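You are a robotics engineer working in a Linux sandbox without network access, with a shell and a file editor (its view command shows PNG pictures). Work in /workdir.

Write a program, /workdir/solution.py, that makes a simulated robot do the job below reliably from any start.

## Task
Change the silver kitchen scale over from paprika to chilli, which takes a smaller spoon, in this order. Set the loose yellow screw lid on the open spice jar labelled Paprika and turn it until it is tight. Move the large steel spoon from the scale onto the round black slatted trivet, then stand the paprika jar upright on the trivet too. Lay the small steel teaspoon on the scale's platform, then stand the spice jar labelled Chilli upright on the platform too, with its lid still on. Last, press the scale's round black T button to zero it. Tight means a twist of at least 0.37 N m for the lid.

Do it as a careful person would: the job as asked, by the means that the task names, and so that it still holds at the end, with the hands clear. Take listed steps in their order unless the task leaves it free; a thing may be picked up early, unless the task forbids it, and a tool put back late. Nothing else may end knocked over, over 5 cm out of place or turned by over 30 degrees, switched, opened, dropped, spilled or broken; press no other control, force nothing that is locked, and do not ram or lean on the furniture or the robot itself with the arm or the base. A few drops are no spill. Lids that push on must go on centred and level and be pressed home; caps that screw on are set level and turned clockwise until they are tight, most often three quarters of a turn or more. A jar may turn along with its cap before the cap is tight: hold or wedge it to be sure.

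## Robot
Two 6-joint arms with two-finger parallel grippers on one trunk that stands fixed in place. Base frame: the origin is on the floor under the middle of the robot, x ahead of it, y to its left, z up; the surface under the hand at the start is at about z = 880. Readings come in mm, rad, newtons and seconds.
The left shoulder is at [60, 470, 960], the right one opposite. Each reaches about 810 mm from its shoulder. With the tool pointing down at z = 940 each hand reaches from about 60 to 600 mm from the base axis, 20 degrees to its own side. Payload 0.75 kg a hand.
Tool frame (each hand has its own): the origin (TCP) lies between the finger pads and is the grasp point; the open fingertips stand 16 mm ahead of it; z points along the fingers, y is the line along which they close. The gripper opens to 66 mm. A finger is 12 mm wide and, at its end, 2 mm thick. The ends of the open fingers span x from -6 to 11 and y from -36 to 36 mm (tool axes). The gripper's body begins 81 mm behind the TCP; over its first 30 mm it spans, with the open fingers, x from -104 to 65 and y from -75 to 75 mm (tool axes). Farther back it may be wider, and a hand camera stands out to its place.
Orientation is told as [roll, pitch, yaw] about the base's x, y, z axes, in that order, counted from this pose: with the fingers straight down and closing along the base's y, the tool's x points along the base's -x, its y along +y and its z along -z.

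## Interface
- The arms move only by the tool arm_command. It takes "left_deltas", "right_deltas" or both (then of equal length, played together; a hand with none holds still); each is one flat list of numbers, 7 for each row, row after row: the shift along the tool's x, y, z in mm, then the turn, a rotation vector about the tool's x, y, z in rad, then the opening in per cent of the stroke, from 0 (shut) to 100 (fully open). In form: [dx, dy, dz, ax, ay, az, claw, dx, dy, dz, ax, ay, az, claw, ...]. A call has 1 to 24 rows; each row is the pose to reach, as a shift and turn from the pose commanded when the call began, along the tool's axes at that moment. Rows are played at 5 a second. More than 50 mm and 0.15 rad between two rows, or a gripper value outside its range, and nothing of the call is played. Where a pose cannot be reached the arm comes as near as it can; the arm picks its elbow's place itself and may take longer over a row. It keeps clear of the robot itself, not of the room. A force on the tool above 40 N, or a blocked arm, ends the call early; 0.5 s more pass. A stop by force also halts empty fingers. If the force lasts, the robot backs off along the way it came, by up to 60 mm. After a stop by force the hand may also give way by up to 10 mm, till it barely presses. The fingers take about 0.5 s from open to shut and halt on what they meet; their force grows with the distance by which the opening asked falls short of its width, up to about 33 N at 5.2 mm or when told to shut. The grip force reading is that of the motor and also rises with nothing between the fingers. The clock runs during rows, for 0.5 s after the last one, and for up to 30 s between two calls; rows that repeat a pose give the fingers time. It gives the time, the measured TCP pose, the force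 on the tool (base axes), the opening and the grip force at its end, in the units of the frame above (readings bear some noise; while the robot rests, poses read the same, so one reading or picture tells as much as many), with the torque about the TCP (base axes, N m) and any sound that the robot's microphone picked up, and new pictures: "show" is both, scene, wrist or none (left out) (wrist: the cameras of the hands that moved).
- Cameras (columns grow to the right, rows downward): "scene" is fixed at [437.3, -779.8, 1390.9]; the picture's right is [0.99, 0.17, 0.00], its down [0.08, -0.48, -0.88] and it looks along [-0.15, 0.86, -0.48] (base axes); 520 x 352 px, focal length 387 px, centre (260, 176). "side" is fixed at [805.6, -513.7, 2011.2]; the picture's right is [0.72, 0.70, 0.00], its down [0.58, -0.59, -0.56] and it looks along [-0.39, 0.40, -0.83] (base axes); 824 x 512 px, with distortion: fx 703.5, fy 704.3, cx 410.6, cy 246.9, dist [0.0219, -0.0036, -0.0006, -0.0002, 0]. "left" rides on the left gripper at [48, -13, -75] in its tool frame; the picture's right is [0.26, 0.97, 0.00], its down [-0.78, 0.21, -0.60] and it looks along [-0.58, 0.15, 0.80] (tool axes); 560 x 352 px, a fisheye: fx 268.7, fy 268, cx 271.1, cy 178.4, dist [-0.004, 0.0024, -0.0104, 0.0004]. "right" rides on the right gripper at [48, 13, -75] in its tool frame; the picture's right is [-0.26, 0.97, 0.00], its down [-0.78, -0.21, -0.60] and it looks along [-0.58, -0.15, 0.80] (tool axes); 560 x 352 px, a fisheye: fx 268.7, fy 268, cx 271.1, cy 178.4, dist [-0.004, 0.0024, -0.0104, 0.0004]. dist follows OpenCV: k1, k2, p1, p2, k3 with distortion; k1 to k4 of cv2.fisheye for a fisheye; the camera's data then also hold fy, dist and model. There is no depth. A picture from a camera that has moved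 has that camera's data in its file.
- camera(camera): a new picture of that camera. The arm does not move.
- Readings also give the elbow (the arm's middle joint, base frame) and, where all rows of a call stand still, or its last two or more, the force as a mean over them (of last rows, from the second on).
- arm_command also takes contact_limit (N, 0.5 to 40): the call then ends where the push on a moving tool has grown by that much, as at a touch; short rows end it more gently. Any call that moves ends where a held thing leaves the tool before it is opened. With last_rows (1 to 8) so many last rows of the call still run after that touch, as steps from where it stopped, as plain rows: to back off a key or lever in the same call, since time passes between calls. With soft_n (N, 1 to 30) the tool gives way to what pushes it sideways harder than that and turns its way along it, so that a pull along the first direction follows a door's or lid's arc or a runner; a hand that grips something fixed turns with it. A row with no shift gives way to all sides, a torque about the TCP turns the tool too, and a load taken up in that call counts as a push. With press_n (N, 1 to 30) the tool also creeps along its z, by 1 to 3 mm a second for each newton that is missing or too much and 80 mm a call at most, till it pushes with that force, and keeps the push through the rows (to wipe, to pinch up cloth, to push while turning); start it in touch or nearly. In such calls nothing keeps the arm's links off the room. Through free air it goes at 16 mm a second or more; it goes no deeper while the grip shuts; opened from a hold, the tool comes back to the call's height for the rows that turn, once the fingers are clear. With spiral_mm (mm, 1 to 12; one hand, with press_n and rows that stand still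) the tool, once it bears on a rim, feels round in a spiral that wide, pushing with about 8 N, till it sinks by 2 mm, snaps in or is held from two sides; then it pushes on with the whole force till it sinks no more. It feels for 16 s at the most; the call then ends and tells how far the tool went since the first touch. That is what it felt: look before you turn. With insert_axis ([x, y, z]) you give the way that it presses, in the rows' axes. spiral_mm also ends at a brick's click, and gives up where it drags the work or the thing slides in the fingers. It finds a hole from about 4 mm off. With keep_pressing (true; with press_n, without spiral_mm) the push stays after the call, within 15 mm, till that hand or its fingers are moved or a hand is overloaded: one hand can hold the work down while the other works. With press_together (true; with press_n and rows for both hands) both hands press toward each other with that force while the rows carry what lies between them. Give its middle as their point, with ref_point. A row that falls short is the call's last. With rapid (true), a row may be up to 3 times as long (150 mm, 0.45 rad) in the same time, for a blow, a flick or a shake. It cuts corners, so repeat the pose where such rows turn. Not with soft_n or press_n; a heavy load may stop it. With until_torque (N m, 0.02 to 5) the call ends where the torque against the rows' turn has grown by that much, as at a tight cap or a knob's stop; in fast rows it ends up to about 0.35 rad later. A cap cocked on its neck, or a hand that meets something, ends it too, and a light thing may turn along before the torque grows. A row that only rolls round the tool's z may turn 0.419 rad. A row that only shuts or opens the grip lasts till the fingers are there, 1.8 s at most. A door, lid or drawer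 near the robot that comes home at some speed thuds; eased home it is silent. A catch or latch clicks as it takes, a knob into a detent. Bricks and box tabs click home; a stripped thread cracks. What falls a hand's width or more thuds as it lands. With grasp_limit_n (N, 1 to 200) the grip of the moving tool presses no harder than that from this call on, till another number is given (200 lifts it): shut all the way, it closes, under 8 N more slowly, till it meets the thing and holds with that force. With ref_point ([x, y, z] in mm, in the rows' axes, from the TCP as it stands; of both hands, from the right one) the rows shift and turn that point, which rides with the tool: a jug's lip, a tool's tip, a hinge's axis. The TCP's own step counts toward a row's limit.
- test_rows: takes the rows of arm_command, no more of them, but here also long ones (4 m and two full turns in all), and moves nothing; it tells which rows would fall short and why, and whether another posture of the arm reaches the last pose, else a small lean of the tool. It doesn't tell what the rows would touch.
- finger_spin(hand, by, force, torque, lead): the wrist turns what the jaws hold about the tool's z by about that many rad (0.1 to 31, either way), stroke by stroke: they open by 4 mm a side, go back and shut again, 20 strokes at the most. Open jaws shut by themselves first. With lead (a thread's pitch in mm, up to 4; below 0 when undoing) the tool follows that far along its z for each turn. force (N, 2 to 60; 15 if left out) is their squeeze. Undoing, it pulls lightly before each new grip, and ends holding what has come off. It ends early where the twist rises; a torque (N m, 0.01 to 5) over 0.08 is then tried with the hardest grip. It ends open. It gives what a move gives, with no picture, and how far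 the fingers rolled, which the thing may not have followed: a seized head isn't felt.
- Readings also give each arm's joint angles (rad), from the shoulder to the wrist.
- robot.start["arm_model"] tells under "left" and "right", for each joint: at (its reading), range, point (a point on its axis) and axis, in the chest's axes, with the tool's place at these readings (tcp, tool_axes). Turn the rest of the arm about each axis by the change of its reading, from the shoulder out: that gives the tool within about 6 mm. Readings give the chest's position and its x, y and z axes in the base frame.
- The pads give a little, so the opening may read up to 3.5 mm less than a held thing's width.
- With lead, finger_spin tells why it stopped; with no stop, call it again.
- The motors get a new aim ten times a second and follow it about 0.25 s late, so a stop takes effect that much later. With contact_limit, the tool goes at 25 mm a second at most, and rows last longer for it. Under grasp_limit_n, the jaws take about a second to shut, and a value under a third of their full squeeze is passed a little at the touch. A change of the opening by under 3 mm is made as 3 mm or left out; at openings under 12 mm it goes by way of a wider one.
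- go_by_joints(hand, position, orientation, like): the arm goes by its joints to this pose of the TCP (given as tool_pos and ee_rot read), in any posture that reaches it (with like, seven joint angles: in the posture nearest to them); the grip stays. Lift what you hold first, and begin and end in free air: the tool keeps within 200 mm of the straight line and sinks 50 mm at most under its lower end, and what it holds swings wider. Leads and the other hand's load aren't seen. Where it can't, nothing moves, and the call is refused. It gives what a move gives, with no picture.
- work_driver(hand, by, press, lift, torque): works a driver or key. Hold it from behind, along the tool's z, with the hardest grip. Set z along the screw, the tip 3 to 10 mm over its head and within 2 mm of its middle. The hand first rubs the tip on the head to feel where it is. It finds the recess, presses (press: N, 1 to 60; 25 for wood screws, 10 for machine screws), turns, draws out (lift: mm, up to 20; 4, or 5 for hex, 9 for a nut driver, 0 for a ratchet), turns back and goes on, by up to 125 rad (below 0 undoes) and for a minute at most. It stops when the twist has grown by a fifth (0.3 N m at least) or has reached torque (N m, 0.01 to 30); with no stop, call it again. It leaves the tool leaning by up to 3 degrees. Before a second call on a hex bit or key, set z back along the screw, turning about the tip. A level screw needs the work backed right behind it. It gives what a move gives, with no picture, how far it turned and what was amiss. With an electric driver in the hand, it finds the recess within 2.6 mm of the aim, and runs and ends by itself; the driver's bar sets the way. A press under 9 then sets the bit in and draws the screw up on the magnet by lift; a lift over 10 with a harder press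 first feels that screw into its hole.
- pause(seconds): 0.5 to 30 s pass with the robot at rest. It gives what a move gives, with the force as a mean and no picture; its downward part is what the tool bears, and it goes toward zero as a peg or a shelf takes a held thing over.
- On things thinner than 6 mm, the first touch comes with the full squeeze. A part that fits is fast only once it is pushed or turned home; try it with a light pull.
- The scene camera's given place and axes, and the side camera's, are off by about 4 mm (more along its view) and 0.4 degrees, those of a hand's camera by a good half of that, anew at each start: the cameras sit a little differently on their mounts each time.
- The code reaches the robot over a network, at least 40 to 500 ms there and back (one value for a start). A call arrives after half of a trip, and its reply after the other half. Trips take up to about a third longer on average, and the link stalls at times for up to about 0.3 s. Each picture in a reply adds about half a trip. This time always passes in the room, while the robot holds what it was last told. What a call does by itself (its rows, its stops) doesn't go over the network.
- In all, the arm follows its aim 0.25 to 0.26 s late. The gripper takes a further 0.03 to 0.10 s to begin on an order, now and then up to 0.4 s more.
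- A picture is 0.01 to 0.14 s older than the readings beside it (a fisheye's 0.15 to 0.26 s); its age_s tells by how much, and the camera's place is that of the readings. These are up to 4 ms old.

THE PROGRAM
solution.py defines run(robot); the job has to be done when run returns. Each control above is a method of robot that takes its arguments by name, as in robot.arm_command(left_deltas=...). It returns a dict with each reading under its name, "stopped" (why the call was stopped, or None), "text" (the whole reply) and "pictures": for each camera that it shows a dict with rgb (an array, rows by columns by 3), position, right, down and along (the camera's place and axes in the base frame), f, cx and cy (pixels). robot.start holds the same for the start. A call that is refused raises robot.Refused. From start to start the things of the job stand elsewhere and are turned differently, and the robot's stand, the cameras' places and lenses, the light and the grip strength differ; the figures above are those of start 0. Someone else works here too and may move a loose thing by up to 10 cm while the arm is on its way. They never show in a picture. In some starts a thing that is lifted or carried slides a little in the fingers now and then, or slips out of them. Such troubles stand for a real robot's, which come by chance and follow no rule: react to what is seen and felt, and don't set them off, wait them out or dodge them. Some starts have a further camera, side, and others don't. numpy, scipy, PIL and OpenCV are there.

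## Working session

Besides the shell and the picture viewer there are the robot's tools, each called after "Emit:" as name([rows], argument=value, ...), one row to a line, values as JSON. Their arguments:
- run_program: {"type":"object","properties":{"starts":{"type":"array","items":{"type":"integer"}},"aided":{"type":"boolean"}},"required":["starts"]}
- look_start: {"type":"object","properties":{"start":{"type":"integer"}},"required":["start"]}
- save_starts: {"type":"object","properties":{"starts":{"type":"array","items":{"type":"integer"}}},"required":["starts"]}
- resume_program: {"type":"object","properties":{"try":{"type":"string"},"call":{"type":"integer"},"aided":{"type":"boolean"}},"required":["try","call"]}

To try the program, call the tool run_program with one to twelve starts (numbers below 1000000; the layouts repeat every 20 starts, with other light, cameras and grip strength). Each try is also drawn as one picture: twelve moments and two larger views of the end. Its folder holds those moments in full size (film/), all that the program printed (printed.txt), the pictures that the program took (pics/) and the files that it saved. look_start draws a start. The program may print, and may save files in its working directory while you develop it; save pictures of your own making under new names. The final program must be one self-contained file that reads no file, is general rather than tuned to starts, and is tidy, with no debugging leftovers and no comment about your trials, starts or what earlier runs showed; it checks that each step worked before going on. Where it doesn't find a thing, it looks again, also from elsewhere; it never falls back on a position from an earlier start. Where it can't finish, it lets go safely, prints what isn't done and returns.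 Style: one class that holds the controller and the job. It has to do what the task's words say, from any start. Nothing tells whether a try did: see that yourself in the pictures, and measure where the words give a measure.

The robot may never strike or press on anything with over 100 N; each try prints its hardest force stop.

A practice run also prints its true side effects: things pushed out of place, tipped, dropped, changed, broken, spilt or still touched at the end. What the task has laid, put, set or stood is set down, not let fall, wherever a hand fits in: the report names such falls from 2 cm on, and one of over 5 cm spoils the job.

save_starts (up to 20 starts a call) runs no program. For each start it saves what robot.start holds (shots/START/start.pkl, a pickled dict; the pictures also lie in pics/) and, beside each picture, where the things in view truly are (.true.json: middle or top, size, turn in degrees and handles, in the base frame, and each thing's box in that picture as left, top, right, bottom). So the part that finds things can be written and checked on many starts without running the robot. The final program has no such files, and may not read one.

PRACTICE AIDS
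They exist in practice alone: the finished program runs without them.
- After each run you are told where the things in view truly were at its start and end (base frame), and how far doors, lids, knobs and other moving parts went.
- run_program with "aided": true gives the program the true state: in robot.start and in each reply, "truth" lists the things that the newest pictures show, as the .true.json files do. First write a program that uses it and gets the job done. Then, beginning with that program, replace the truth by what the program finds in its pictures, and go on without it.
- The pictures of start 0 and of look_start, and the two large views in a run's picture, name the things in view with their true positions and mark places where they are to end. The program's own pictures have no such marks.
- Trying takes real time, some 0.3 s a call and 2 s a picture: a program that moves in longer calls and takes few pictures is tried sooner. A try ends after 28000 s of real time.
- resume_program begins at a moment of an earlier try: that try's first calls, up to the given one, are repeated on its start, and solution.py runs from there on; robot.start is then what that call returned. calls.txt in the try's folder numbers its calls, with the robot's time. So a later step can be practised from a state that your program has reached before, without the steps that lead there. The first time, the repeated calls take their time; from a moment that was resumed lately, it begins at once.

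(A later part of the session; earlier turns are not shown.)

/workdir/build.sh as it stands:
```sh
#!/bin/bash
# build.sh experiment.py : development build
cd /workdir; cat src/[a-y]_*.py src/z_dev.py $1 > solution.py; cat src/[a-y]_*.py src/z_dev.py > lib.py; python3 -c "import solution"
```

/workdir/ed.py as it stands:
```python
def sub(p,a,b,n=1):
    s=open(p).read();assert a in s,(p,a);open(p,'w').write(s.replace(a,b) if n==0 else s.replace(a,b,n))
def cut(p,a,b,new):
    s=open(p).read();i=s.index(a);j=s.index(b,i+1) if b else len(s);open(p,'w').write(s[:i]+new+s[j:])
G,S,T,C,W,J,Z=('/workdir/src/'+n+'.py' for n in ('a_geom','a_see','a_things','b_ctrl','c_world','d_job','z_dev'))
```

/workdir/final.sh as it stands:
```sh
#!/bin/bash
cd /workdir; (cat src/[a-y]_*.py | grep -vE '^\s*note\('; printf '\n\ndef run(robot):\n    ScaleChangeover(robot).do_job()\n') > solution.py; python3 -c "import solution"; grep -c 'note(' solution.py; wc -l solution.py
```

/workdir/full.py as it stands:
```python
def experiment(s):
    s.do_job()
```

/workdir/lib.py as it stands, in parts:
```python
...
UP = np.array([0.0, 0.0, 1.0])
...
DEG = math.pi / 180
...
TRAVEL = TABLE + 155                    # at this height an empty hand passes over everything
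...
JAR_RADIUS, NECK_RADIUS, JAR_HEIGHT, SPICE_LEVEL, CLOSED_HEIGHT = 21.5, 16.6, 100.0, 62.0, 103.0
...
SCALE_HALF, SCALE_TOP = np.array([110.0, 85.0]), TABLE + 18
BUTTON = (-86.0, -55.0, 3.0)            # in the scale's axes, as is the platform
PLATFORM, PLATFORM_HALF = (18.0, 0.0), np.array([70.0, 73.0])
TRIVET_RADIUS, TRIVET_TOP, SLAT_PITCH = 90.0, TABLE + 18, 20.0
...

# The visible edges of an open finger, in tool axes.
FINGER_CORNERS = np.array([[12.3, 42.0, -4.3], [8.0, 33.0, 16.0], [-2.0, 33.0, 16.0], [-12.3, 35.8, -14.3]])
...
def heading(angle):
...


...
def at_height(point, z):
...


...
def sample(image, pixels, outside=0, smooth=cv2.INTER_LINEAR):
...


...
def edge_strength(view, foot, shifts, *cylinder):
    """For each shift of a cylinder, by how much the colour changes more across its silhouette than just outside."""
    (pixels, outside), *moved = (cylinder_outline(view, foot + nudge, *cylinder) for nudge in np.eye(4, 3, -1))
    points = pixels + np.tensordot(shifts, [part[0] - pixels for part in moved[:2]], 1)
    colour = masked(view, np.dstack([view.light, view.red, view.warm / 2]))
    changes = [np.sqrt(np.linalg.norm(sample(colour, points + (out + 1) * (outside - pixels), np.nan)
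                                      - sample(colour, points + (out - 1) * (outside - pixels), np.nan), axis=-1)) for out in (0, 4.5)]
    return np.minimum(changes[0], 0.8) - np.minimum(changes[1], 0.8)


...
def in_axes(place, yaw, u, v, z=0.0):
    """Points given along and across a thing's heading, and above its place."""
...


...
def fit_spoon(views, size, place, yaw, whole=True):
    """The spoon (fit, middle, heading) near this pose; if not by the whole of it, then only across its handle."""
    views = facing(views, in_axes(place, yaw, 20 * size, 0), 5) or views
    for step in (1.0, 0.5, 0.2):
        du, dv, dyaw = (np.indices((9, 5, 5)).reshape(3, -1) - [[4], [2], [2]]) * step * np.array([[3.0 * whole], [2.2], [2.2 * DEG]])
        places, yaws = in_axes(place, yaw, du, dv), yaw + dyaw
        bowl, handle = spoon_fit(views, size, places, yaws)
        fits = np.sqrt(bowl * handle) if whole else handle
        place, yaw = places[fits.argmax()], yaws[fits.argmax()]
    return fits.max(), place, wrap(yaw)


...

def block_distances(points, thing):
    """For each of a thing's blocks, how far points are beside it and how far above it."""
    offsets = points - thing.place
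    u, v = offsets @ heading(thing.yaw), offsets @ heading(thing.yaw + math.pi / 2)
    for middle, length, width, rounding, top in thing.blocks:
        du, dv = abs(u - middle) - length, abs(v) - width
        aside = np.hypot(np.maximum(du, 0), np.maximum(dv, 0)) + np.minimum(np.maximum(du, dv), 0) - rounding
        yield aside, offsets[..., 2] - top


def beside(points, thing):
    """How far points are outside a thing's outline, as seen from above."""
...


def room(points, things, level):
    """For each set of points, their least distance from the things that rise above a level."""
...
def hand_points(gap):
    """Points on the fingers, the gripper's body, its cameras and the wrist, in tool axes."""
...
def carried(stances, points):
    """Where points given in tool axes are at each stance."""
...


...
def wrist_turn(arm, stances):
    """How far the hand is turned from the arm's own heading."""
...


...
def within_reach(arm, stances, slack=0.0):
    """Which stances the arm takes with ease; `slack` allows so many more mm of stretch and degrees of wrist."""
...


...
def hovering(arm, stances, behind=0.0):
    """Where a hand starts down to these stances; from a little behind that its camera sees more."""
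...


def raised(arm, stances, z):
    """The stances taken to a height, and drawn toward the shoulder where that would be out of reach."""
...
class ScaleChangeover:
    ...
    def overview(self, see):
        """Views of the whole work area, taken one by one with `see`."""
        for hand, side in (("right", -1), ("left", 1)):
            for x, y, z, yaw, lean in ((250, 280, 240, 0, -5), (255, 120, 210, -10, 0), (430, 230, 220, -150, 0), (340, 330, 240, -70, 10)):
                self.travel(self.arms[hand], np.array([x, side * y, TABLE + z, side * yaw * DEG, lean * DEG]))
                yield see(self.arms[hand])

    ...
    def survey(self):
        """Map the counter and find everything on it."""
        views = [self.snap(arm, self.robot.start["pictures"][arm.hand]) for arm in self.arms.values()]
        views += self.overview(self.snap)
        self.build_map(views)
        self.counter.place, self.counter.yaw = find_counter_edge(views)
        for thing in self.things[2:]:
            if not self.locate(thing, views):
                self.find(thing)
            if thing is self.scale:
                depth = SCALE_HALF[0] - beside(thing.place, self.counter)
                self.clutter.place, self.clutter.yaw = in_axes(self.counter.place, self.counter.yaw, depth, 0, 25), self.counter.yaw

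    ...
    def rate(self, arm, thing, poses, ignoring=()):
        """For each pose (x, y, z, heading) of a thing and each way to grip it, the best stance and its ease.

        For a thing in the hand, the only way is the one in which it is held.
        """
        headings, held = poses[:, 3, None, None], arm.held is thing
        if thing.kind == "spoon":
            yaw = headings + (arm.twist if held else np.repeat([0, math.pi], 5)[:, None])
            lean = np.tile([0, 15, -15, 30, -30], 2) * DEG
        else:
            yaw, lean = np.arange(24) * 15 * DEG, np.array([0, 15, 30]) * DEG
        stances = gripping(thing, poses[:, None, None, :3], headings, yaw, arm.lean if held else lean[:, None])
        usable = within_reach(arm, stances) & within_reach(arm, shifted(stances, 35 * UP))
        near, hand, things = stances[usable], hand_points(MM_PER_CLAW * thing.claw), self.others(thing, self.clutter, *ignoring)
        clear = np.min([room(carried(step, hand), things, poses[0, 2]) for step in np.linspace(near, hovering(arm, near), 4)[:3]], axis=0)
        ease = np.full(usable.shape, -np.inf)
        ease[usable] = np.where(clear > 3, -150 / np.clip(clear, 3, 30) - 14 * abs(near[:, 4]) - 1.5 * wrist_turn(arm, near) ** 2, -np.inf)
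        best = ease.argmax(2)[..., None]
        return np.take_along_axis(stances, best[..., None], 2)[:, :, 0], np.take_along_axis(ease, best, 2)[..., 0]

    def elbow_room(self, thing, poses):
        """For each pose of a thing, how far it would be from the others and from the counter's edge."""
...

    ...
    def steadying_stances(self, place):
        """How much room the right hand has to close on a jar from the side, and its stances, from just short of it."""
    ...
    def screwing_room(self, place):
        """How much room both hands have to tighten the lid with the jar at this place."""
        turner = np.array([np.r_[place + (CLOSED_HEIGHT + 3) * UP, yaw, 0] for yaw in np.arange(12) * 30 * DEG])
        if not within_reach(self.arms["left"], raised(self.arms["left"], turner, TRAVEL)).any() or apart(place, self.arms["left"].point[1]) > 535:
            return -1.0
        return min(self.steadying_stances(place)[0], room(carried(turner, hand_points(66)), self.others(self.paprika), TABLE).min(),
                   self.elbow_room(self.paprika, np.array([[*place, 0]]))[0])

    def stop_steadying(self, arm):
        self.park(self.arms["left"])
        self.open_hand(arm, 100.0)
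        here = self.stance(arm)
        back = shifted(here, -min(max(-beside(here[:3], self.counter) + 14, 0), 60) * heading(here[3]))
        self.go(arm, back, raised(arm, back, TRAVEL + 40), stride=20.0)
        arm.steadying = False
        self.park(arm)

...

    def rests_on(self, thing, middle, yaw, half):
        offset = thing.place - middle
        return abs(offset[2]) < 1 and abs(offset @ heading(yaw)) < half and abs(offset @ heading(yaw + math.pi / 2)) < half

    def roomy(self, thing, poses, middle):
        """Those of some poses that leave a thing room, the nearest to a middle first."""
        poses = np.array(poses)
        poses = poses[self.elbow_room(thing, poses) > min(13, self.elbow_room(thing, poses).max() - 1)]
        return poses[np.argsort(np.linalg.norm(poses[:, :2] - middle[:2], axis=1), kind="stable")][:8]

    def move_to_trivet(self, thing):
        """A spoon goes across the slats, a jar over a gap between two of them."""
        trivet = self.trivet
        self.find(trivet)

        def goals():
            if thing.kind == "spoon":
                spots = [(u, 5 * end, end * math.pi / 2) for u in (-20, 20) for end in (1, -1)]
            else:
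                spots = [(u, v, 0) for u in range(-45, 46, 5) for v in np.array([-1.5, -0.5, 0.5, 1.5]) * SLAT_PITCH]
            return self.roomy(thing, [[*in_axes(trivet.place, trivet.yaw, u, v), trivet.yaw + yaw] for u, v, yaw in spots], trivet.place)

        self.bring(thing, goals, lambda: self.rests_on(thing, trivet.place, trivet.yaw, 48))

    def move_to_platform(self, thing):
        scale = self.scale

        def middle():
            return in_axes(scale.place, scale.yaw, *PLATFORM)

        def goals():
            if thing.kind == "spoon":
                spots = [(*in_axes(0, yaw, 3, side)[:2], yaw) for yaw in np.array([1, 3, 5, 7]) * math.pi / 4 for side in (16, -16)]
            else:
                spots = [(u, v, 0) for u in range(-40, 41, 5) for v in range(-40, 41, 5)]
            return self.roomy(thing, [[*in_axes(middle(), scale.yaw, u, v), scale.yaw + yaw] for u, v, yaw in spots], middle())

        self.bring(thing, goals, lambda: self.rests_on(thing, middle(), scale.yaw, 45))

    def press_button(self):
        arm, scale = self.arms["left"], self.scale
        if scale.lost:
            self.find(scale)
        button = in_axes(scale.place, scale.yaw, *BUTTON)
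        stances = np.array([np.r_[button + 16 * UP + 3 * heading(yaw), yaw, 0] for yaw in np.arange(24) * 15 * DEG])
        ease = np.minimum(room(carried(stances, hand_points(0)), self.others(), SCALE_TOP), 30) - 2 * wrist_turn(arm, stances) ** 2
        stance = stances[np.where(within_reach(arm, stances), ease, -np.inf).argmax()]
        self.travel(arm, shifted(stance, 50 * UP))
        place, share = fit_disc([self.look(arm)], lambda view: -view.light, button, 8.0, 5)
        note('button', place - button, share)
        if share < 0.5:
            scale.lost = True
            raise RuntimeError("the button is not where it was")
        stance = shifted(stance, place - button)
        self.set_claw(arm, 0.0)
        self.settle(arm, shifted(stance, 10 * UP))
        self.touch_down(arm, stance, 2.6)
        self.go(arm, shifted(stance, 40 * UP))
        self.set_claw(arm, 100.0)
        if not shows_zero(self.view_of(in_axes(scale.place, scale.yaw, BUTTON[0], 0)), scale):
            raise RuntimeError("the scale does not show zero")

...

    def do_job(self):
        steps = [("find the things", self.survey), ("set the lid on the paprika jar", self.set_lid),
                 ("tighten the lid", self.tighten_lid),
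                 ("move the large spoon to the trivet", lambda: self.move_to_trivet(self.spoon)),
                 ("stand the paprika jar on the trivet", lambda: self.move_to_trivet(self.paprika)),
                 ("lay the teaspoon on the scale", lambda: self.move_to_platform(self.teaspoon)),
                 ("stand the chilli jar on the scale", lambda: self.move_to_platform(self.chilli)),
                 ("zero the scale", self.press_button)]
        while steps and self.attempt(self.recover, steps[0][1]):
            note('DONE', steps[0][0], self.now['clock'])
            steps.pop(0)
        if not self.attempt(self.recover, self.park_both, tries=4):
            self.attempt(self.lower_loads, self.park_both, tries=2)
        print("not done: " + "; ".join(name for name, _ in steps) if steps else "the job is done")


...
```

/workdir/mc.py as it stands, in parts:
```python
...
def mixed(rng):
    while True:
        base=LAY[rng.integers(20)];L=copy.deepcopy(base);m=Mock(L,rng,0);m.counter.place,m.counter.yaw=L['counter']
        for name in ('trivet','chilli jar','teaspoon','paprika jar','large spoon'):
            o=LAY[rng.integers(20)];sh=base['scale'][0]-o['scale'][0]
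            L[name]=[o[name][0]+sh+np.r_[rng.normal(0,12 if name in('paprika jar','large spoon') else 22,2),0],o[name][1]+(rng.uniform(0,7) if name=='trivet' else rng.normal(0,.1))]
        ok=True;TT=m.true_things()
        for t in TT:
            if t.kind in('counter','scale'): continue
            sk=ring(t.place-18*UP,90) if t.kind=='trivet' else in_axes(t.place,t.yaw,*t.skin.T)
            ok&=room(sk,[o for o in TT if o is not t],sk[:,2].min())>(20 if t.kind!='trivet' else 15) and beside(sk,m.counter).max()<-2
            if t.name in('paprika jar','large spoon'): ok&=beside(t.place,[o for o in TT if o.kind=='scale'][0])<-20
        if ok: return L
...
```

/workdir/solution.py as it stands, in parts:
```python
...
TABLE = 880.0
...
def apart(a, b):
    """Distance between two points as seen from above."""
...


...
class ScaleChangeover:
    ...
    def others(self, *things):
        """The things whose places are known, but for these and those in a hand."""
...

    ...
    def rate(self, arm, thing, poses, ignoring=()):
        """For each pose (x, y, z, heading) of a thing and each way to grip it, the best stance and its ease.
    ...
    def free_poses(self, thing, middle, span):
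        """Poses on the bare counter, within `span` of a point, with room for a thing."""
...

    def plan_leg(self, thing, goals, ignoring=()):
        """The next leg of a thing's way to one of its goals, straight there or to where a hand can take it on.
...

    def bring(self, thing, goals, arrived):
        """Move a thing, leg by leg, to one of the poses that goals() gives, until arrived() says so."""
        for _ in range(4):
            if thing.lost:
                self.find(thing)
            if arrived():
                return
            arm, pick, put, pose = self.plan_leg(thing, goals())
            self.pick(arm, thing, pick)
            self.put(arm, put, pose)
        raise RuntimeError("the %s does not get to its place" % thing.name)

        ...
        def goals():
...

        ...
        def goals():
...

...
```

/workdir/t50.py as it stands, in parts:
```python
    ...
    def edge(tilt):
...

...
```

```bash
cd /workdir; cat > tmp/e.py <<'EOF'
import sys; sys.path.insert(0,'/workdir')
from ed import *
sub(W,'''    def bring(''','''    def make_room(self, thing):
        """Where a jar on the counter leaves the hands no room to grip a spoon or the lid, stand it farther off."""
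        here = np.array([[*thing.place, thing.yaw]])
        if thing.kind == "jar" or any(np.isfinite(self.rate(arm, thing, here)[1]).any() for arm in self.arms.values()):
            return
        for jar in sorted(self.others(thing), key=lambda other: apart(other.place, thing.place)):
            if jar.kind == "jar" and jar.place[2] == TABLE and apart(jar.place, thing.place) < 130:
                poses = self.free_poses(jar, jar.place, 160)
                poses = poses[np.linalg.norm(poses[:, :2] - thing.place[:2], axis=1) > 150]
                arm, pick, put, pose = self.plan_leg(jar, poses[np.argsort(np.linalg.norm(poses[:, :3] - jar.place, axis=1))])
                self.pick(arm, jar, pick)
                self.put(arm, put, pose)
                return

    def bring(''')
sub(W,'''                return
            arm, pick, put, pose = self.plan_leg(thing, goals())''','''                return
            self.make_room(thing)
            arm, pick, put, pose = self.plan_leg(thing, goals())''')
sub(J,'''        while True:
            seat =''','''        while True:
            self.make_room(lid)
            seat =''')
EOF
python3 tmp/e.py; ./build.sh full.py; for s in 1142 2003 2080 2126 2194; do python3 mc.py $s $((s+1)) mix > tmp/o.txt 2>&1; head -1 tmp/o.txt | cut -c1-170; done; ./final.sh; awk 'length>130{print FILENAME":"FNR": "$0}' src/[a-y]_*.py; python3 - <<'EOF'
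import ast,re
s=open('/workdir/solution.py').read();t=ast.parse(s)
names=[n.name for n in ast.walk(t) if isinstance(n,ast.FunctionDef)]+[x.id for n in t.body if isinstance(n,ast.Assign) for x in ast.walk(n.targets[0]) if isinstance(x,ast.Name)]+[a.name for n in t.body if isinstance(n,(ast.Import,ast.ImportFrom)) for a in n.names]
print('unused',[n for n in names if len(re.findall(r'\b'+n+r'\b',s))<2])
for f in ast.walk(t):
    if isinstance(f,ast.FunctionDef):
        st={n.id for n in ast.walk(f) if isinstance(n,ast.Name) and isinstance(n.ctx,ast.Store)}|{a.arg for a in f.args.args};ld={n.id for n in ast.walk(f) if isinstance(n,ast.Name) and isinstance(n.ctx,ast.Load)}
        if st-ld-{'_'}: print(f.name,st-ld-{'_'})
at={n.attr for n in ast.walk(t) if isinstance(n,ast.Attribute) and isinstance(n.ctx,ast.Store)}-{n.attr for n in ast.walk(t) if isinstance(n,ast.Attribute) and isinstance(n.ctx,ast.Load)};print(at)
EOF
```

```text
1142 ok legs 10 least (5.0, 'large spoon/chilli jar') high 77 ['shove large spoon [431. -18.]'] [] 
2003 ok legs 9 least (13.4, 'chilli jar/lid') high 84 ['shove large spoon [413.  14.]'] [] 
2080 ok legs 10 least (12.2, 'teaspoon/chilli jar') high 18 ['shove large spoon [335.   5.]'] [] 
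2126 ok legs 9 least (10.7, 'chilli jar/large spoon') high 31 ['shove lid [352. 136.]'] [] 
2194 ok legs 8 least (13.3, 'teaspoon/chilli jar') high 103 ['shove teaspoon [287. 166.]'] ['no hand has room to move the teaspoon'] 
0
1799 solution.py
src/a_see.py:198:                                       - sample(colour, points + (out - 1) * (outside - pixels), np.nan), axis=-1)) for out in (0, 4.5)]
src/a_see.py:335:     return [(share, at_height(place, TRIVET_TOP), yaws[stripes.argmax()])] if score > 0.2 and share > 0.45 and stripes.max() > 0.1 else []
src/a_see.py:402:         du, dv, dyaw = (np.indices((9, 5, 5)).reshape(3, -1) - [[4], [2], [2]]) * step * np.array([[3.0 * whole], [2.2], [2.2 * DEG]])
src/c_world.py:62:             for x, y, z, yaw, lean in ((250, 280, 240, 0, -5), (255, 120, 210, -10, 0), (430, 230, 220, -150, 0), (340, 330, 240, -70, 10)):
src/c_world.py:104:                 self.clutter.place, self.clutter.yaw = in_axes(self.counter.place, self.counter.yaw, depth, 0, 25), self.counter.yaw
src/c_world.py:122:         clear = np.min([room(carried(step, hand), things, poses[0, 2]) for step in np.linspace(near, hovering(arm, near), 4)[:3]], axis=0)
src/c_world.py:124:         ease[usable] = np.where(clear > 3, -150 / np.clip(clear, 3, 30) - 14 * abs(near[:, 4]) - 1.5 * wrist_turn(arm, near) ** 2, -np.inf)
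src/d_job.py:78:         if not within_reach(self.arms["left"], raised(self.arms["left"], turner, TRAVEL)).any() or apart(place, self.arms["left"].point[1]) > 535:
src/d_job.py:80:         return min(self.steadying_stances(place)[0], room(carried(turner, hand_points(66)), self.others(self.paprika), TABLE).min(),
src/d_job.py:100:         self.bring(jar, spots, lambda: 32 < -beside(jar.place, self.counter) < 54 and jar.place[2] == TABLE and self.screwing_room(jar.place) > 5)
src/d_job.py:167:             return self.roomy(thing, [[*in_axes(trivet.place, trivet.yaw, u, v), trivet.yaw + yaw] for u, v, yaw in spots], trivet.place)
src/d_job.py:179:                 spots = [(*in_axes(0, yaw, 3, side)[:2], yaw) for yaw in np.array([1, 3, 5, 7]) * math.pi / 4 for side in (16, -16)]
src/d_job.py:192:         ease = np.minimum(room(carried(stances, hand_points(0)), self.others(), SCALE_TOP), 30) - 2 * wrist_turn(arm, stances) ** 2
unused ['__init__', 'PLATFORM_HALF', 'numpy']
fit_lid {'yaw'}
fit_open_jar {'yaw'}
spot_open_jars {'height'}
miss {'self'}
has_slid {'self'}
rests_on {'self'}
{'spice', 'steel'}
```

```bash
cd /workdir; cat > tmp/e.py <<'EOF'
import sys; sys.path.insert(0,'/workdir')
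from ed import *
sub(G,'PLATFORM, PLATFORM_HALF = (18.0, 0.0), np.array([70.0, 73.0])','PLATFORM = (18.0, 0.0)')
sub(G,"# in the scale's axes, as is the platform","# in the scale's axes, as is the platform's middle")
sub(G,'''# The visible edges of an open finger''','''# From where the right hand surveys the counter: x, y, height over it, yaw and lean in degrees. The left mirrors it.
OUTLOOKS = ((250, -280, 240, 0, -5), (255, -120, 210, 10, 0), (430, -230, 220, 150, 0), (340, -330, 240, 70, 10))

# The visible edges of an open finger''')
sub(W,'''(("right", -1), ("left", 1)):
            for x, y, z, yaw, lean in ((250, 280, 240, 0, -5), (255, 120, 210, -10, 0), (430, 230, 220, -150, 0), (340, 330, 240, -70, 10)):''','''(("right", 1), ("left", -1)):
            for x, y, z, yaw, lean in OUTLOOKS:''')
cut(S,'    changes = [np.sqrt(np.linalg.norm(sample(colour, points','    return np.minimum(changes[0], 0.8)','''    across = np.array([sample(colour, points + out * (outside - pixels), np.nan) for out in (-1, 1, 3.5, 5.5)])
    changes = np.sqrt(np.linalg.norm(across[::2] - across[1::2], axis=-1))
''')
sub(S,'''    return [(share, at_height(place, TRIVET_TOP), yaws[stripes.argmax()])] if score > 0.2 and share > 0.45 and stripes.max() > 0.1 else []''','''    sure = score > 0.2 and share > 0.45 and stripes.max() > 0.1
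    return [(share, at_height(place, TRIVET_TOP), yaws[stripes.argmax()])] if sure else []''')
sub(S,'''    for step in (1.0, 0.5, 0.2):
        du, dv, dyaw = (np.indices((9, 5, 5)).reshape(3, -1) - [[4], [2], [2]]) * step * np.array([[3.0 * whole], [2.2], [2.2 * DEG]])
''','''    offsets = (np.indices((9, 5, 5)).reshape(3, -1) - [[4], [2], [2]]) * [[3.0 * whole], [2.2], [2.2 * DEG]]
    for step in (1.0, 0.5, 0.2):
        du, dv, dyaw = offsets * step
''')
sub(W,'''                self.clutter.place, self.clutter.yaw = in_axes(self.counter.place, self.counter.yaw, depth, 0, 25), self.counter.yaw
''','''                self.clutter.place = in_axes(self.counter.place, self.counter.yaw, depth, 0, 25)
                self.clutter.yaw = self.counter.yaw
''')
sub(W,'''        """Map the counter and find everything on it."""''','''        """Map the counter and find the job's things on it. What lies behind the scale counts as taken up."""''')
cut(W,'        clear = np.min([room(carried(step','        best = ease.argmax(2)','''        way_up = np.linspace(near, hovering(arm, near), 4)[:3]
        clear = np.min([room(carried(step, hand), things, poses[0, 2]) for step in way_up], axis=0)
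        strain = 150 / np.clip(clear, 3, 30) + 14 * abs(near[:, 4]) + 1.5 * wrist_turn(arm, near) ** 2
        ease = np.full(usable.shape, -np.inf)
        ease[usable] = np.where(clear > 3, -strain, -np.inf)
''')
cut(J,'        turner = np.array([np.r_[place + (CLOSED','    def stop_steadying','''        turner = self.arms["left"]
        stances = np.array([np.r_[place + (CLOSED_HEIGHT + 3) * UP, yaw, 0] for yaw in np.arange(12) * 30 * DEG])
        if not within_reach(turner, raised(turner, stances, TRAVEL)).any() or apart(place, turner.point[1]) > 535:
            return -1.0
        above = room(carried(stances, hand_points(66)), self.others(self.paprika), TABLE).min()
        return min(above, self.steadying_stances(place)[0], self.elbow_room(self.paprika, np.array([[*place, 0]]))[0])

''')
sub(J,'''    def stop_steadying(self, arm):
''','''    def stop_steadying(self, arm):
        """Let go of the jar that is held from the side, and back away over the counter's edge."""
''')
sub(J,'''        self.bring(jar, spots, lambda: 32 < -beside(jar.place, self.counter) < 54 and jar.place[2] == TABLE and self.screwing_room(jar.place) > 5)
''','''        def at_edge():
            return 32 < -beside(jar.place, self.counter) < 54 and jar.place[2] == TABLE and self.screwing_room(jar.place) > 5

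        self.bring(jar, spots, at_edge)
''')
sub(J,'''            return self.roomy(thing, [[*in_axes(trivet.place, trivet.yaw, u, v), trivet.yaw + yaw] for u, v, yaw in spots], trivet.place)
''','''            return self.roomy(thing, spots, trivet.place, trivet.yaw)
''')
sub(J,'''                spots = [(*in_axes(0, yaw, 3, side)[:2], yaw) for yaw in np.array([1, 3, 5, 7]) * math.pi / 4 for side in (16, -16)]
''','''                spots = [(*in_axes(0, yaw, 3, side)[:2], yaw) for yaw in np.arange(45, 360, 90) * DEG for side in (16, -16)]
''')
sub(J,'''            return self.roomy(thing, [[*in_axes(middle(), scale.yaw, u, v), scale.yaw + yaw] for u, v, yaw in spots], middle())
''','''            return self.roomy(thing, spots, middle(), scale.yaw)
''')
sub(J,'''    def roomy(self, thing, poses, middle):
        """Those of some poses that leave a thing room, the nearest to a middle first."""
        poses = np.array(poses)
''','''    def roomy(self, thing, spots, middle, yaw):
        """Poses at those of some spots (along, across, turn) about a middle that leave a thing room, the nearest first."""
        poses = np.array([[*in_axes(middle, yaw, u, v), yaw + turned] for u, v, turned in spots])
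''')
sub(J,'''    def rests_on(self, thing, middle, yaw, half):
        offset = thing.place - middle
        return abs(offset[2]) < 1 and abs(offset @ heading(yaw)) < half and abs(offset @ heading(yaw + math.pi / 2)) < half

''','')
sub(J,'self.rests_on(','rests_on(',0)
sub(T,'''def block_distances(''','''def rests_on(thing, middle, yaw, half):
    """Whether a thing's foot is on the square of this half width about a middle."""
    offset = thing.place - middle
    return abs(offset[2]) < 1 and abs(offset @ heading(yaw)) < half and abs(offset @ heading(yaw + math.pi / 2)) < half


def block_distances(''')
sub(J,'''    def move_to_platform(self, thing):
''','''    def move_to_platform(self, thing):
        """A spoon goes beside a diagonal of the scale's platform, a jar as near to the middle as there is room."""
''')
sub(J,'''    def press_button(self):
''','''    def press_button(self):
        """Press the T button with the shut fingers, and read the display."""
''')
sub(J,'''        ease = np.minimum(room(carried(stances, hand_points(0)), self.others(), SCALE_TOP), 30) - 2 * wrist_turn(arm, stances) ** 2
''','''        clear = room(carried(stances, hand_points(0)), self.others(), SCALE_TOP)
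        ease = np.minimum(clear, 30) - 2 * wrist_turn(arm, stances) ** 2
''')
sub(J,'''    def do_job(self):
''','''    def do_job(self):
        """Take the steps in their order, end with the hands clear, and say what is left undone."""
''')
EOF
python3 tmp/e.py; ./build.sh full.py; python3 mc.py 0 2 | cut -c1-150; ./final.sh; awk 'length>130' solution.py | wc -l; rm -rf old/src_022; cp -r src old/src_022; cp solution.py old/final_022.py;  cp lib.py mc.py mcdir/; cd mcdir; (OMP_NUM_THREADS=1 OPENBLAS_NUM_THREADS=1 nohup sh -c 'python3 mc.py 3000 3300 mix > mix3.txt 2>&1' >/dev/null 2>&1 &)
```

```text
0 ok legs 9 least (13.4, 'large spoon/paprika jar') high 31 ['shove paprika jar [285.  71.]'] [] 
1 ok legs 7 least (13.2, 'large spoon/paprika jar') high 78 [] [] 
0
1818 solution.py
0
```

Emit:
run_program(starts=[400,401,402,403,404,406])

```text
start 400: the program ran to its end; ended at 498 s after 287 calls; force stops 0; side effects: none; picture: runs/022_start400/film.png
truly, at the start (base frame, mm): spice jar middle [363.0, 129.0, 948.0], turned 0.0 degrees; spoon middle [412.0, 219.0, 907.0], turned -2.0 degrees; trivet middle [307.0, -252.0, 889.0], turned -4.0 degrees; teaspoon middle [252.0, 233.0, 887.0], turned 103.0 degrees; kitchen scale pan top [438.0, 150.0, 898.0], turned -90.0 degrees; spice jar middle [390.0, -106.0, 930.0], turned -40.0 degrees; kitchen scale tare button middle [334.0, 95.0, 899.0], slid to -0.0 (shut 0.0, open 2.0); lid middle [390.0, -106.0, 974.0], turned -40.0 degrees; lid middle [280.0, 20.0, 889.0], turned -90.0 degrees; kitchen scale middle [420.0, 150.0, 889.0], turned -90.0 degrees; steel stone dish middle [555.0, 390.0, 895.0], turned -90.0 degrees; pitted cherry middle [664.0, -43.0, 916.0], turned 9.0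 degrees; pitted cherry middle [665.0, -15.0, 916.0], turned 70.0 degrees; pitted cherry middle [670.0, -66.0, 916.0], turned 37.0 degrees; pitted cherry middle [682.0, 7.0, 916.0], turned -13.0 degrees; pitted cherry middle [687.0, -20.0, 916.0], turned -64.0 degrees
truly, at the end (base frame, mm): spice jar middle [286.0, -259.0, 948.0], turned -46.0 degrees; spoon middle [327.0, -253.0, 907.0], turned 85.0 degrees; trivet middle [307.0, -252.0, 889.0], turned -4.0 degrees; teaspoon middle [425.0, 142.0, 905.0], turned 135.0 degrees; kitchen scale pan top [438.0, 150.0, 898.0], turned -90.0 degrees; spice jar middle [453.0, 169.0, 948.0], turned 5.0 degrees; kitchen scale tare button middle [334.0, 95.0, 899.0], slid to -0.0 (shut 0.0, open 2.0); lid middle [286.0, -259.0, 993.0], turned 8.0 degrees; lid middle [453.0, 169.0, 992.0], turned 5.0 degrees; kitchen scale middle [420.0, 150.0, 889.0], turned -90.0 degrees; cherry stone middle [544.0, 375.0, 887.0], turned 4.0 degrees; cherry stone middle [544.0, 386.0, 887.0], turned -43.0 degrees; cherry stone middle [543.0, 398.0, 887.0], turned -90.0 degrees; steel stone dish middle [555.0, 390.0, 895.0], turned -90.0 degrees; cherry stone middle [554.0, 368.0, 887.0], turned -168.0 degrees; cherry stone middle [554.0, 381.0, 887.0], turned 145.0 degrees
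truly, parts that move: kitchen scale tare button slides from 0 (shut) to 2 (open) mm: -0 at the start, -0 to 2 on the way, -0 at the end
the job is done

start 401: the program ran to its end; ended at 486 s after 277 calls; force stops 0; side effects: none; picture: runs/022_start401/film.png
truly, at the start (base frame, mm): spice jar middle [365.0, 162.0, 948.0], turned -5.0 degrees; spoon middle [430.0, 250.0, 907.0], turned 0.0 degrees; trivet middle [324.0, -179.0, 889.0], turned 59.0 degrees; teaspoon middle [232.0, 216.0, 887.0], turned 63.0 degrees; kitchen scale pan top [438.0, 200.0, 898.0], turned -90.0 degrees; spice jar middle [376.0, 27.0, 930.0], turned -174.0 degrees; kitchen scale tare button middle [334.0, 145.0, 899.0], slid to -0.0 (shut 0.0, open 2.0); kitchen scale middle [420.0, 200.0, 889.0], turned -90.0 degrees; lid middle [376.0, 27.0, 974.0], turned -174.0 degrees; lid middle [280.0, 70.0, 889.0], turned -90.0 degrees; beef short rib middle [456.0, -717.0, 907.0], turned 10.0 degrees; steel stone dish middle [555.0, 440.0, 895.0], turned -90.0 degrees; lime middle [650.0, -394.0, 924.0], turned -87.0 degrees; lime middle [664.0, -471.0, 925.0], turned -90.0 degrees; beef short rib middle [470.0, -800.0, 907.0], turned 12.0 degrees
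truly, at the end (base frame, mm): spice jar middle [346.0, -162.0, 948.0], turned -50.0 degrees; spoon middle [316.0, -197.0, 907.0], turned -30.0 degrees; trivet middle [324.0, -179.0, 889.0], turned 59.0 degrees; teaspoon middle [446.0, 213.0, 905.0], turned 135.0 degrees; kitchen scale pan top [438.0, 200.0, 898.0], turned -90.0 degrees; spice jar middle [419.0, 185.0, 948.0], turned -159.0 degrees; kitchen scale tare button middle [334.0, 145.0, 899.0], slid to -0.0 (shut 0.0, open 2.0); lid middle [346.0, -162.0, 993.0], turned -35.0 degrees; lid middle [419.0, 185.0, 992.0], turned -159.0 degrees; kitchen scale middle [420.0, 200.0, 889.0], turned -90.0 degrees; cherry stone middle [544.0, 436.0, 887.0], turned -43.0 degrees; cherry stone middle [543.0, 448.0, 887.0], turned -90.0 degrees; cherry stone middle [554.0, 418.0, 887.0], turned -168.0 degrees; steel stone dish middle [555.0, 440.0, 895.0], turned -90.0 degrees; cherry stone middle [554.0, 431.0, 887.0], turned 145.0 degrees; cherry stone middle [555.0, 444.0, 887.0], turned 98.0 degrees
truly, parts that move: kitchen scale tare button slides from 0 (shut) to 2 (open) mm: -0 at the start, -0 to 2 on the way, -0 at the end
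the job is done

start 402: the program ran to its end; ended at 453 s after 271 calls; force stops 0; side effects: none; picture: runs/022_start402/film.png
truly, at the start (base frame, mm): spice jar middle [390.0, 174.0, 948.0], turned -134.0 degrees; spoon middle [489.0, 210.0, 907.0], turned 107.0 degrees; trivet middle [335.0, -283.0, 889.0], turned -103.0 degrees; teaspoon middle [233.0, 329.0, 887.0], turned -82.0 degrees; kitchen scale pan top [438.0, 200.0, 898.0], turned -90.0 degrees; spice jar middle [304.0, -130.0, 930.0], turned -100.0 degrees; kitchen scale tare button middle [334.0, 145.0, 899.0], slid to -0.0 (shut 0.0, open 2.0); lid middle [304.0, -130.0, 974.0], turned -100.0 degrees; lid middle [280.0, 70.0, 889.0], turned -90.0 degrees; kitchen scale middle [420.0, 200.0, 889.0], turned -90.0 degrees; pitted cherry middle [670.0, -16.0, 916.0], turned 37.0 degrees; pitted cherry middle [687.0, 30.0, 916.0], turned -64.0 degrees; pitted cherry middle [692.0, 2.0, 916.0], turned -40.0 degrees
truly, at the end (base frame, mm): spice jar middle [323.0, -299.0, 948.0], turned 152.0 degrees; spoon middle [337.0, -262.0, 907.0], turned 169.0 degrees; trivet middle [335.0, -283.0, 889.0], turned -103.0 degrees; teaspoon middle [452.0, 208.0, 905.0], turned -45.0 degrees; kitchen scale pan top [438.0, 200.0, 898.0], turned -90.0 degrees; spice jar middle [420.0, 184.0, 948.0], turned -69.0 degrees; kitchen scale tare button middle [334.0, 145.0, 899.0], slid to -0.0 (shut 0.0, open 2.0); lid middle [323.0, -299.0, 993.0], turned -35.0 degrees; lid middle [420.0, 184.0, 992.0], turned -69.0 degrees; kitchen scale middle [420.0, 200.0, 889.0], turned -90.0 degrees; cherry stone middle [544.0, 436.0, 887.0], turned -43.0 degrees; cherry stone middle [543.0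, 448.0, 887.0], turned -90.0 degrees; cherry stone middle [554.0, 418.0, 887.0], turned -168.0 degrees; steel stone dish middle [555.0, 440.0, 895.0], turned -90.0 degrees; cherry stone middle [554.0, 431.0, 887.0], turned 145.0 degrees; cherry stone middle [555.0, 444.0, 887.0], turned 98.0 degrees
truly, parts that move: kitchen scale tare button slides from 0 (shut) to 2 (open) mm: -0 at the start, -0 to 2 on the way, -0 at the end
setback: the large spoon is not properly in the hand
the job is done

start 403: the program ran to its end; ended at 486 s after 278 calls; force stops 0; side effects: none; picture: runs/022_start403/film.png
truly, at the start (base frame, mm): spice jar middle [430.0, 143.0, 948.0], turned -59.0 degrees; spoon middle [408.0, 248.0, 907.0], turned 9.0 degrees; trivet middle [303.0, -264.0, 889.0], turned 106.0 degrees; teaspoon middle [241.0, 238.0, 887.0], turned 130.0 degrees; kitchen scale pan top [438.0, 200.0, 898.0], turned -90.0 degrees; spice jar middle [258.0, -35.0, 930.0], turned -79.0 degrees; kitchen scale tare button middle [334.0, 145.0, 899.0], slid to -0.0 (shut 0.0, open 2.0); lid middle [258.0, -35.0, 974.0], turned -79.0 degrees; kitchen scale middle [420.0, 200.0, 889.0], turned -90.0 degrees; lid middle [280.0, 70.0, 889.0], turned -90.0 degrees; cherry stone middle [544.0, 436.0, 887.0], turned -43.0 degrees; steel stone dish middle [555.0, 440.0, 895.0], turned -90.0 degrees; cherry stone middle [568.0, 424.0, 887.0], turned -27.0 degrees; cherry stone middle [567.0, 436.0, 887.0], turned -74.0 degrees; pitted cherry middle [664.0, 7.0, 916.0], turned 8.0 degrees; pitted cherry middle [670.0, -16.0, 916.0], turned 37.0 degrees
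truly, at the end (base frame, mm): spice jar middle [288.0, -241.0, 948.0], turned -101.0 degrees; spoon middle [307.0, -283.0, 907.0], turned -165.0 degrees; trivet middle [303.0, -264.0, 889.0], turned 106.0 degrees; teaspoon middle [451.0, 211.0, 905.0], turned 135.0 degrees; kitchen scale pan top [438.0, 200.0, 898.0], turned -90.0 degrees; spice jar middle [424.0, 185.0, 948.0], turned -49.0 degrees; kitchen scale tare button middle [334.0, 145.0, 899.0], slid to -0.0 (shut 0.0, open 2.0); lid middle [288.0, -241.0, 993.0], turned -25.0 degrees; lid middle [424.0, 185.0, 992.0], turned -49.0 degrees; kitchen scale middle [420.0, 200.0, 889.0], turned -90.0 degrees; cherry stone middle [544.0, 436.0, 887.0], turned -43.0 degrees; cherry stone middle [543.0, 448.0, 887.0], turned -90.0 degrees; cherry stone middle [554.0, 418.0, 887.0], turned -168.0 degrees; steel stone dish middle [555.0, 440.0, 895.0], turned -90.0 degrees; cherry stone middle [554.0, 431.0, 887.0], turned 145.0 degrees; cherry stone middle [555.0, 444.0, 887.0], turned 98.0 degrees
truly, parts that move: kitchen scale tare button slides from 0 (shut) to 2 (open) mm: -0 at the start, -0 to 2 on the way, -0 at the end
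setback: the large spoon is not where it was
the job is done

start 404: the program ran to its end; ended at 462 s after 277 calls; force stops 0; side effects: none; picture: runs/022_start404/film.png
truly, at the start (base frame, mm): spice jar middle [409.0, 171.0, 948.0], turned 63.0 degrees; spoon middle [430.0, 250.0, 907.0], turned 0.0 degrees; trivet middle [348.0, -258.0, 889.0], turned -98.0 degrees; teaspoon middle [244.0, 213.0, 887.0], turned -94.0 degrees; kitchen scale pan top [438.0, 200.0, 898.0], turned -90.0 degrees; spice jar middle [389.0, 72.0, 930.0], turned -164.0 degrees; kitchen scale tare button middle [334.0, 145.0, 899.0], slid to -0.0 (shut 0.0, open 2.0); lid middle [389.0, 72.0, 974.0], turned -164.0 degrees; kitchen scale middle [420.0, 200.0, 889.0], turned -90.0 degrees; lid middle [280.0, 70.0, 889.0], turned -90.0 degrees; cherry stone middle [544.0, 424.0, 887.0], turned 4.0 degrees; cherry stone middle [554.0, 418.0, 887.0], turned -168.0 degrees; cherry stone middle [544.0, 436.0, 887.0], turned -43.0 degrees; cherry stone middle [554.0, 431.0, 887.0], turned 145.0 degrees; steel stone dish middle [555.0, 440.0, 895.0], turned -90.0 degrees; cherry stone middle [543.0, 448.0, 887.0], turned -90.0 degrees
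truly, at the end (base frame, mm): spice jar middle [344.0, -235.0, 948.0], turned 26.0 degrees; spoon middle [342.0, -278.0, 907.0], turned 174.0 degrees; trivet middle [348.0, -258.0, 889.0], turned -98.0 degrees; teaspoon middle [453.0, 210.0, 905.0], turned -45.0 degrees; kitchen scale pan top [438.0, 200.0, 898.0], turned -90.0 degrees; spice jar middle [426.0, 185.0, 948.0], turned -164.0 degrees; kitchen scale tare button middle [334.0, 145.0, 899.0], slid to -0.0 (shut 0.0, open 2.0); lid middle [344.0, -235.0, 993.0], turned 69.0 degrees; lid middle [426.0, 185.0, 992.0], turned -164.0 degrees; kitchen scale middle [420.0, 200.0, 889.0], turned -90.0 degrees; cherry stone middle [544.0, 424.0, 887.0], turned 4.0 degrees; cherry stone middle [544.0, 436.0, 887.0], turned -43.0 degrees; cherry stone middle [543.0, 448.0, 887.0], turned -90.0 degrees; cherry stone middle [554.0, 418.0, 887.0], turned -168.0 degrees; steel stone dish middle [555.0, 440.0, 895.0], turned -90.0 degrees; cherry stone middle [554.0, 431.0, 887.0], turned 145.0 degrees
truly, parts that move: kitchen scale tare button slides from 0 (shut) to 2 (open) mm: -0 at the start, -0 to 2 on the way, -0 at the end
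the job is done

start 406: the program ran to its end; ended at 470 s after 258 calls; force stops 0; side effects: none; picture: runs/022_start406/film.png
truly, at the start (base frame, mm): spice jar middle [417.0, 188.0, 948.0], turned -62.0 degrees; spoon middle [422.0, 282.0, 907.0], turned -167.0 degrees; trivet middle [280.0, -186.0, 889.0], turned -89.0 degrees; teaspoon middle [267.0, 312.0, 887.0], turned 99.0 degrees; kitchen scale pan top [438.0, 250.0, 898.0], turned -90.0 degrees; spice jar middle [428.0, 14.0, 930.0], turned 17.0 degrees; kitchen scale tare button middle [334.0, 195.0, 899.0], slid to -0.0 (shut 0.0, open 2.0); kitchen scale middle [420.0, 250.0, 889.0], turned -90.0 degrees; lid middle [280.0, 120.0, 889.0], turned -90.0 degrees; beef short rib middle [456.0, -667.0, 907.0], turned 10.0 degrees; steel stone dish middle [555.0, 490.0, 895.0], turned -90.0 degrees; lid middle [428.0, 14.0, 974.0], turned 17.0 degrees; beef short rib middle [470.0, -750.0, 907.0], turned 12.0 degrees; white enamel dish middle [470.0, -750.0, 902.0], turned -78.0 degrees; lime middle [664.0, -421.0, 925.0], turned -90.0 degrees; parsley bunch middle [700.0, -641.0, 1077.0], turned -90.0 degrees
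truly, at the end (base frame, mm): spice jar middle [290.0, -165.0, 948.0], turned -91.0 degrees; spoon middle [284.0, -206.0, 907.0], turned 2.0 degrees; trivet middle [280.0, -186.0, 889.0], turned -89.0 degrees; teaspoon middle [446.0, 264.0, 905.0], turned 135.0 degrees; kitchen scale pan top [438.0, 250.0, 898.0], turned -90.0 degrees; spice jar middle [419.0, 235.0, 948.0], turned 32.0 degrees; kitchen scale tare button middle [334.0, 195.0, 899.0], slid to -0.0 (shut 0.0, open 2.0); lid middle [419.0, 235.0, 992.0], turned 32.0 degrees; lid middle [290.0, -165.0, 993.0], turned 23.0 degrees; kitchen scale middle [420.0, 250.0, 889.0], turned -90.0 degrees; cherry stone middle [543.0, 498.0, 887.0], turned -90.0 degrees; steel stone dish middle [555.0, 490.0, 895.0], turned -90.0 degrees; beef short rib middle [456.0, -667.0, 907.0], turned 10.0 degrees; lime middle [650.0, -344.0, 924.0], turned -87.0 degrees; lime middle [664.0, -421.0, 925.0], turned -90.0 degrees; lime middle [684.0, -292.0, 925.0], turned -92.0 degrees
truly, parts that move: kitchen scale tare button slides from 0 (shut) to 2 (open) mm: -0 at the start, -0 to 2 on the way, -0 at the end
the job is done
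```

```bash
cd /workdir; cmp solution.py old/final_022.py && echo same; awk '{print $2}' mcdir/mix3.txt | sort | uniq -c; grep FAIL mcdir/mix3.txt | head; pgrep -fa mc.py; ls; ls runs 2>/dev/null | tail
```

```text
same
     87 ok
19011 sh -c python3 mc.py 3000 3300 mix > mix3.txt 2>&1
base_exp.py
build.sh
dev.py
dv.py
e3.py
e4.py
e5.py
e6.py
e7.py
e8.py
ed.py
exp1.py
exp2.py
final.sh
full.py
lib.py
mc.py
mcdir
mont.py
ms.py
old
pics
reg.py
rep.py
runs
sheet.py
shots
solution.py
src
start0
summ.py
t1.py
t10.py
t11.py
t12.py
t13.py
t14.py
t15.py
t16.py
t2.py
t20.py
t21.py
t22.py
t23.py
t24.py
t25.py
t26.py
t27.py
t28.py
t29.py
t3.py
t30.py
t31.py
t32.py
t33.py
t34.py
t35.py
t36.py
t37.py
t4.py
t40.py
t41.py
t42.py
t43.py
t44.py
t45.py
t46.py
t47.py
t48.py
t49.py
t5.py
t50.py
t51.py
t52.py
t6.py
t7.py
t8.py
t9.py
tmp
vs.py
019_start329
020_start306
020_start329
021_start317
022_start400
022_start401
022_start402
022_start403
022_start404
022_start406
```

```bash
cd /workdir; pkill -f mc.py; ls runs/022_start402 runs/022_start402/film; cat runs/022_start402/printed.txt; cat runs/022_start403/printed.txt
```

```text
runs/022_start402:
calls.txt
film
film.png
pics
printed.txt
solution.py

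runs/022_start402/film:
00_0s.png
01_24s.png
02_61s.png
03_85s.png
04_108s.png
05_136s.png
06_162s.png
07_203s.png
08_255s.png
09_324s.png
10_384s.png
11_453s.png
setback: the large spoon is not properly in the hand
the job is done
setback: the large spoon is not where it was
the job is done
```

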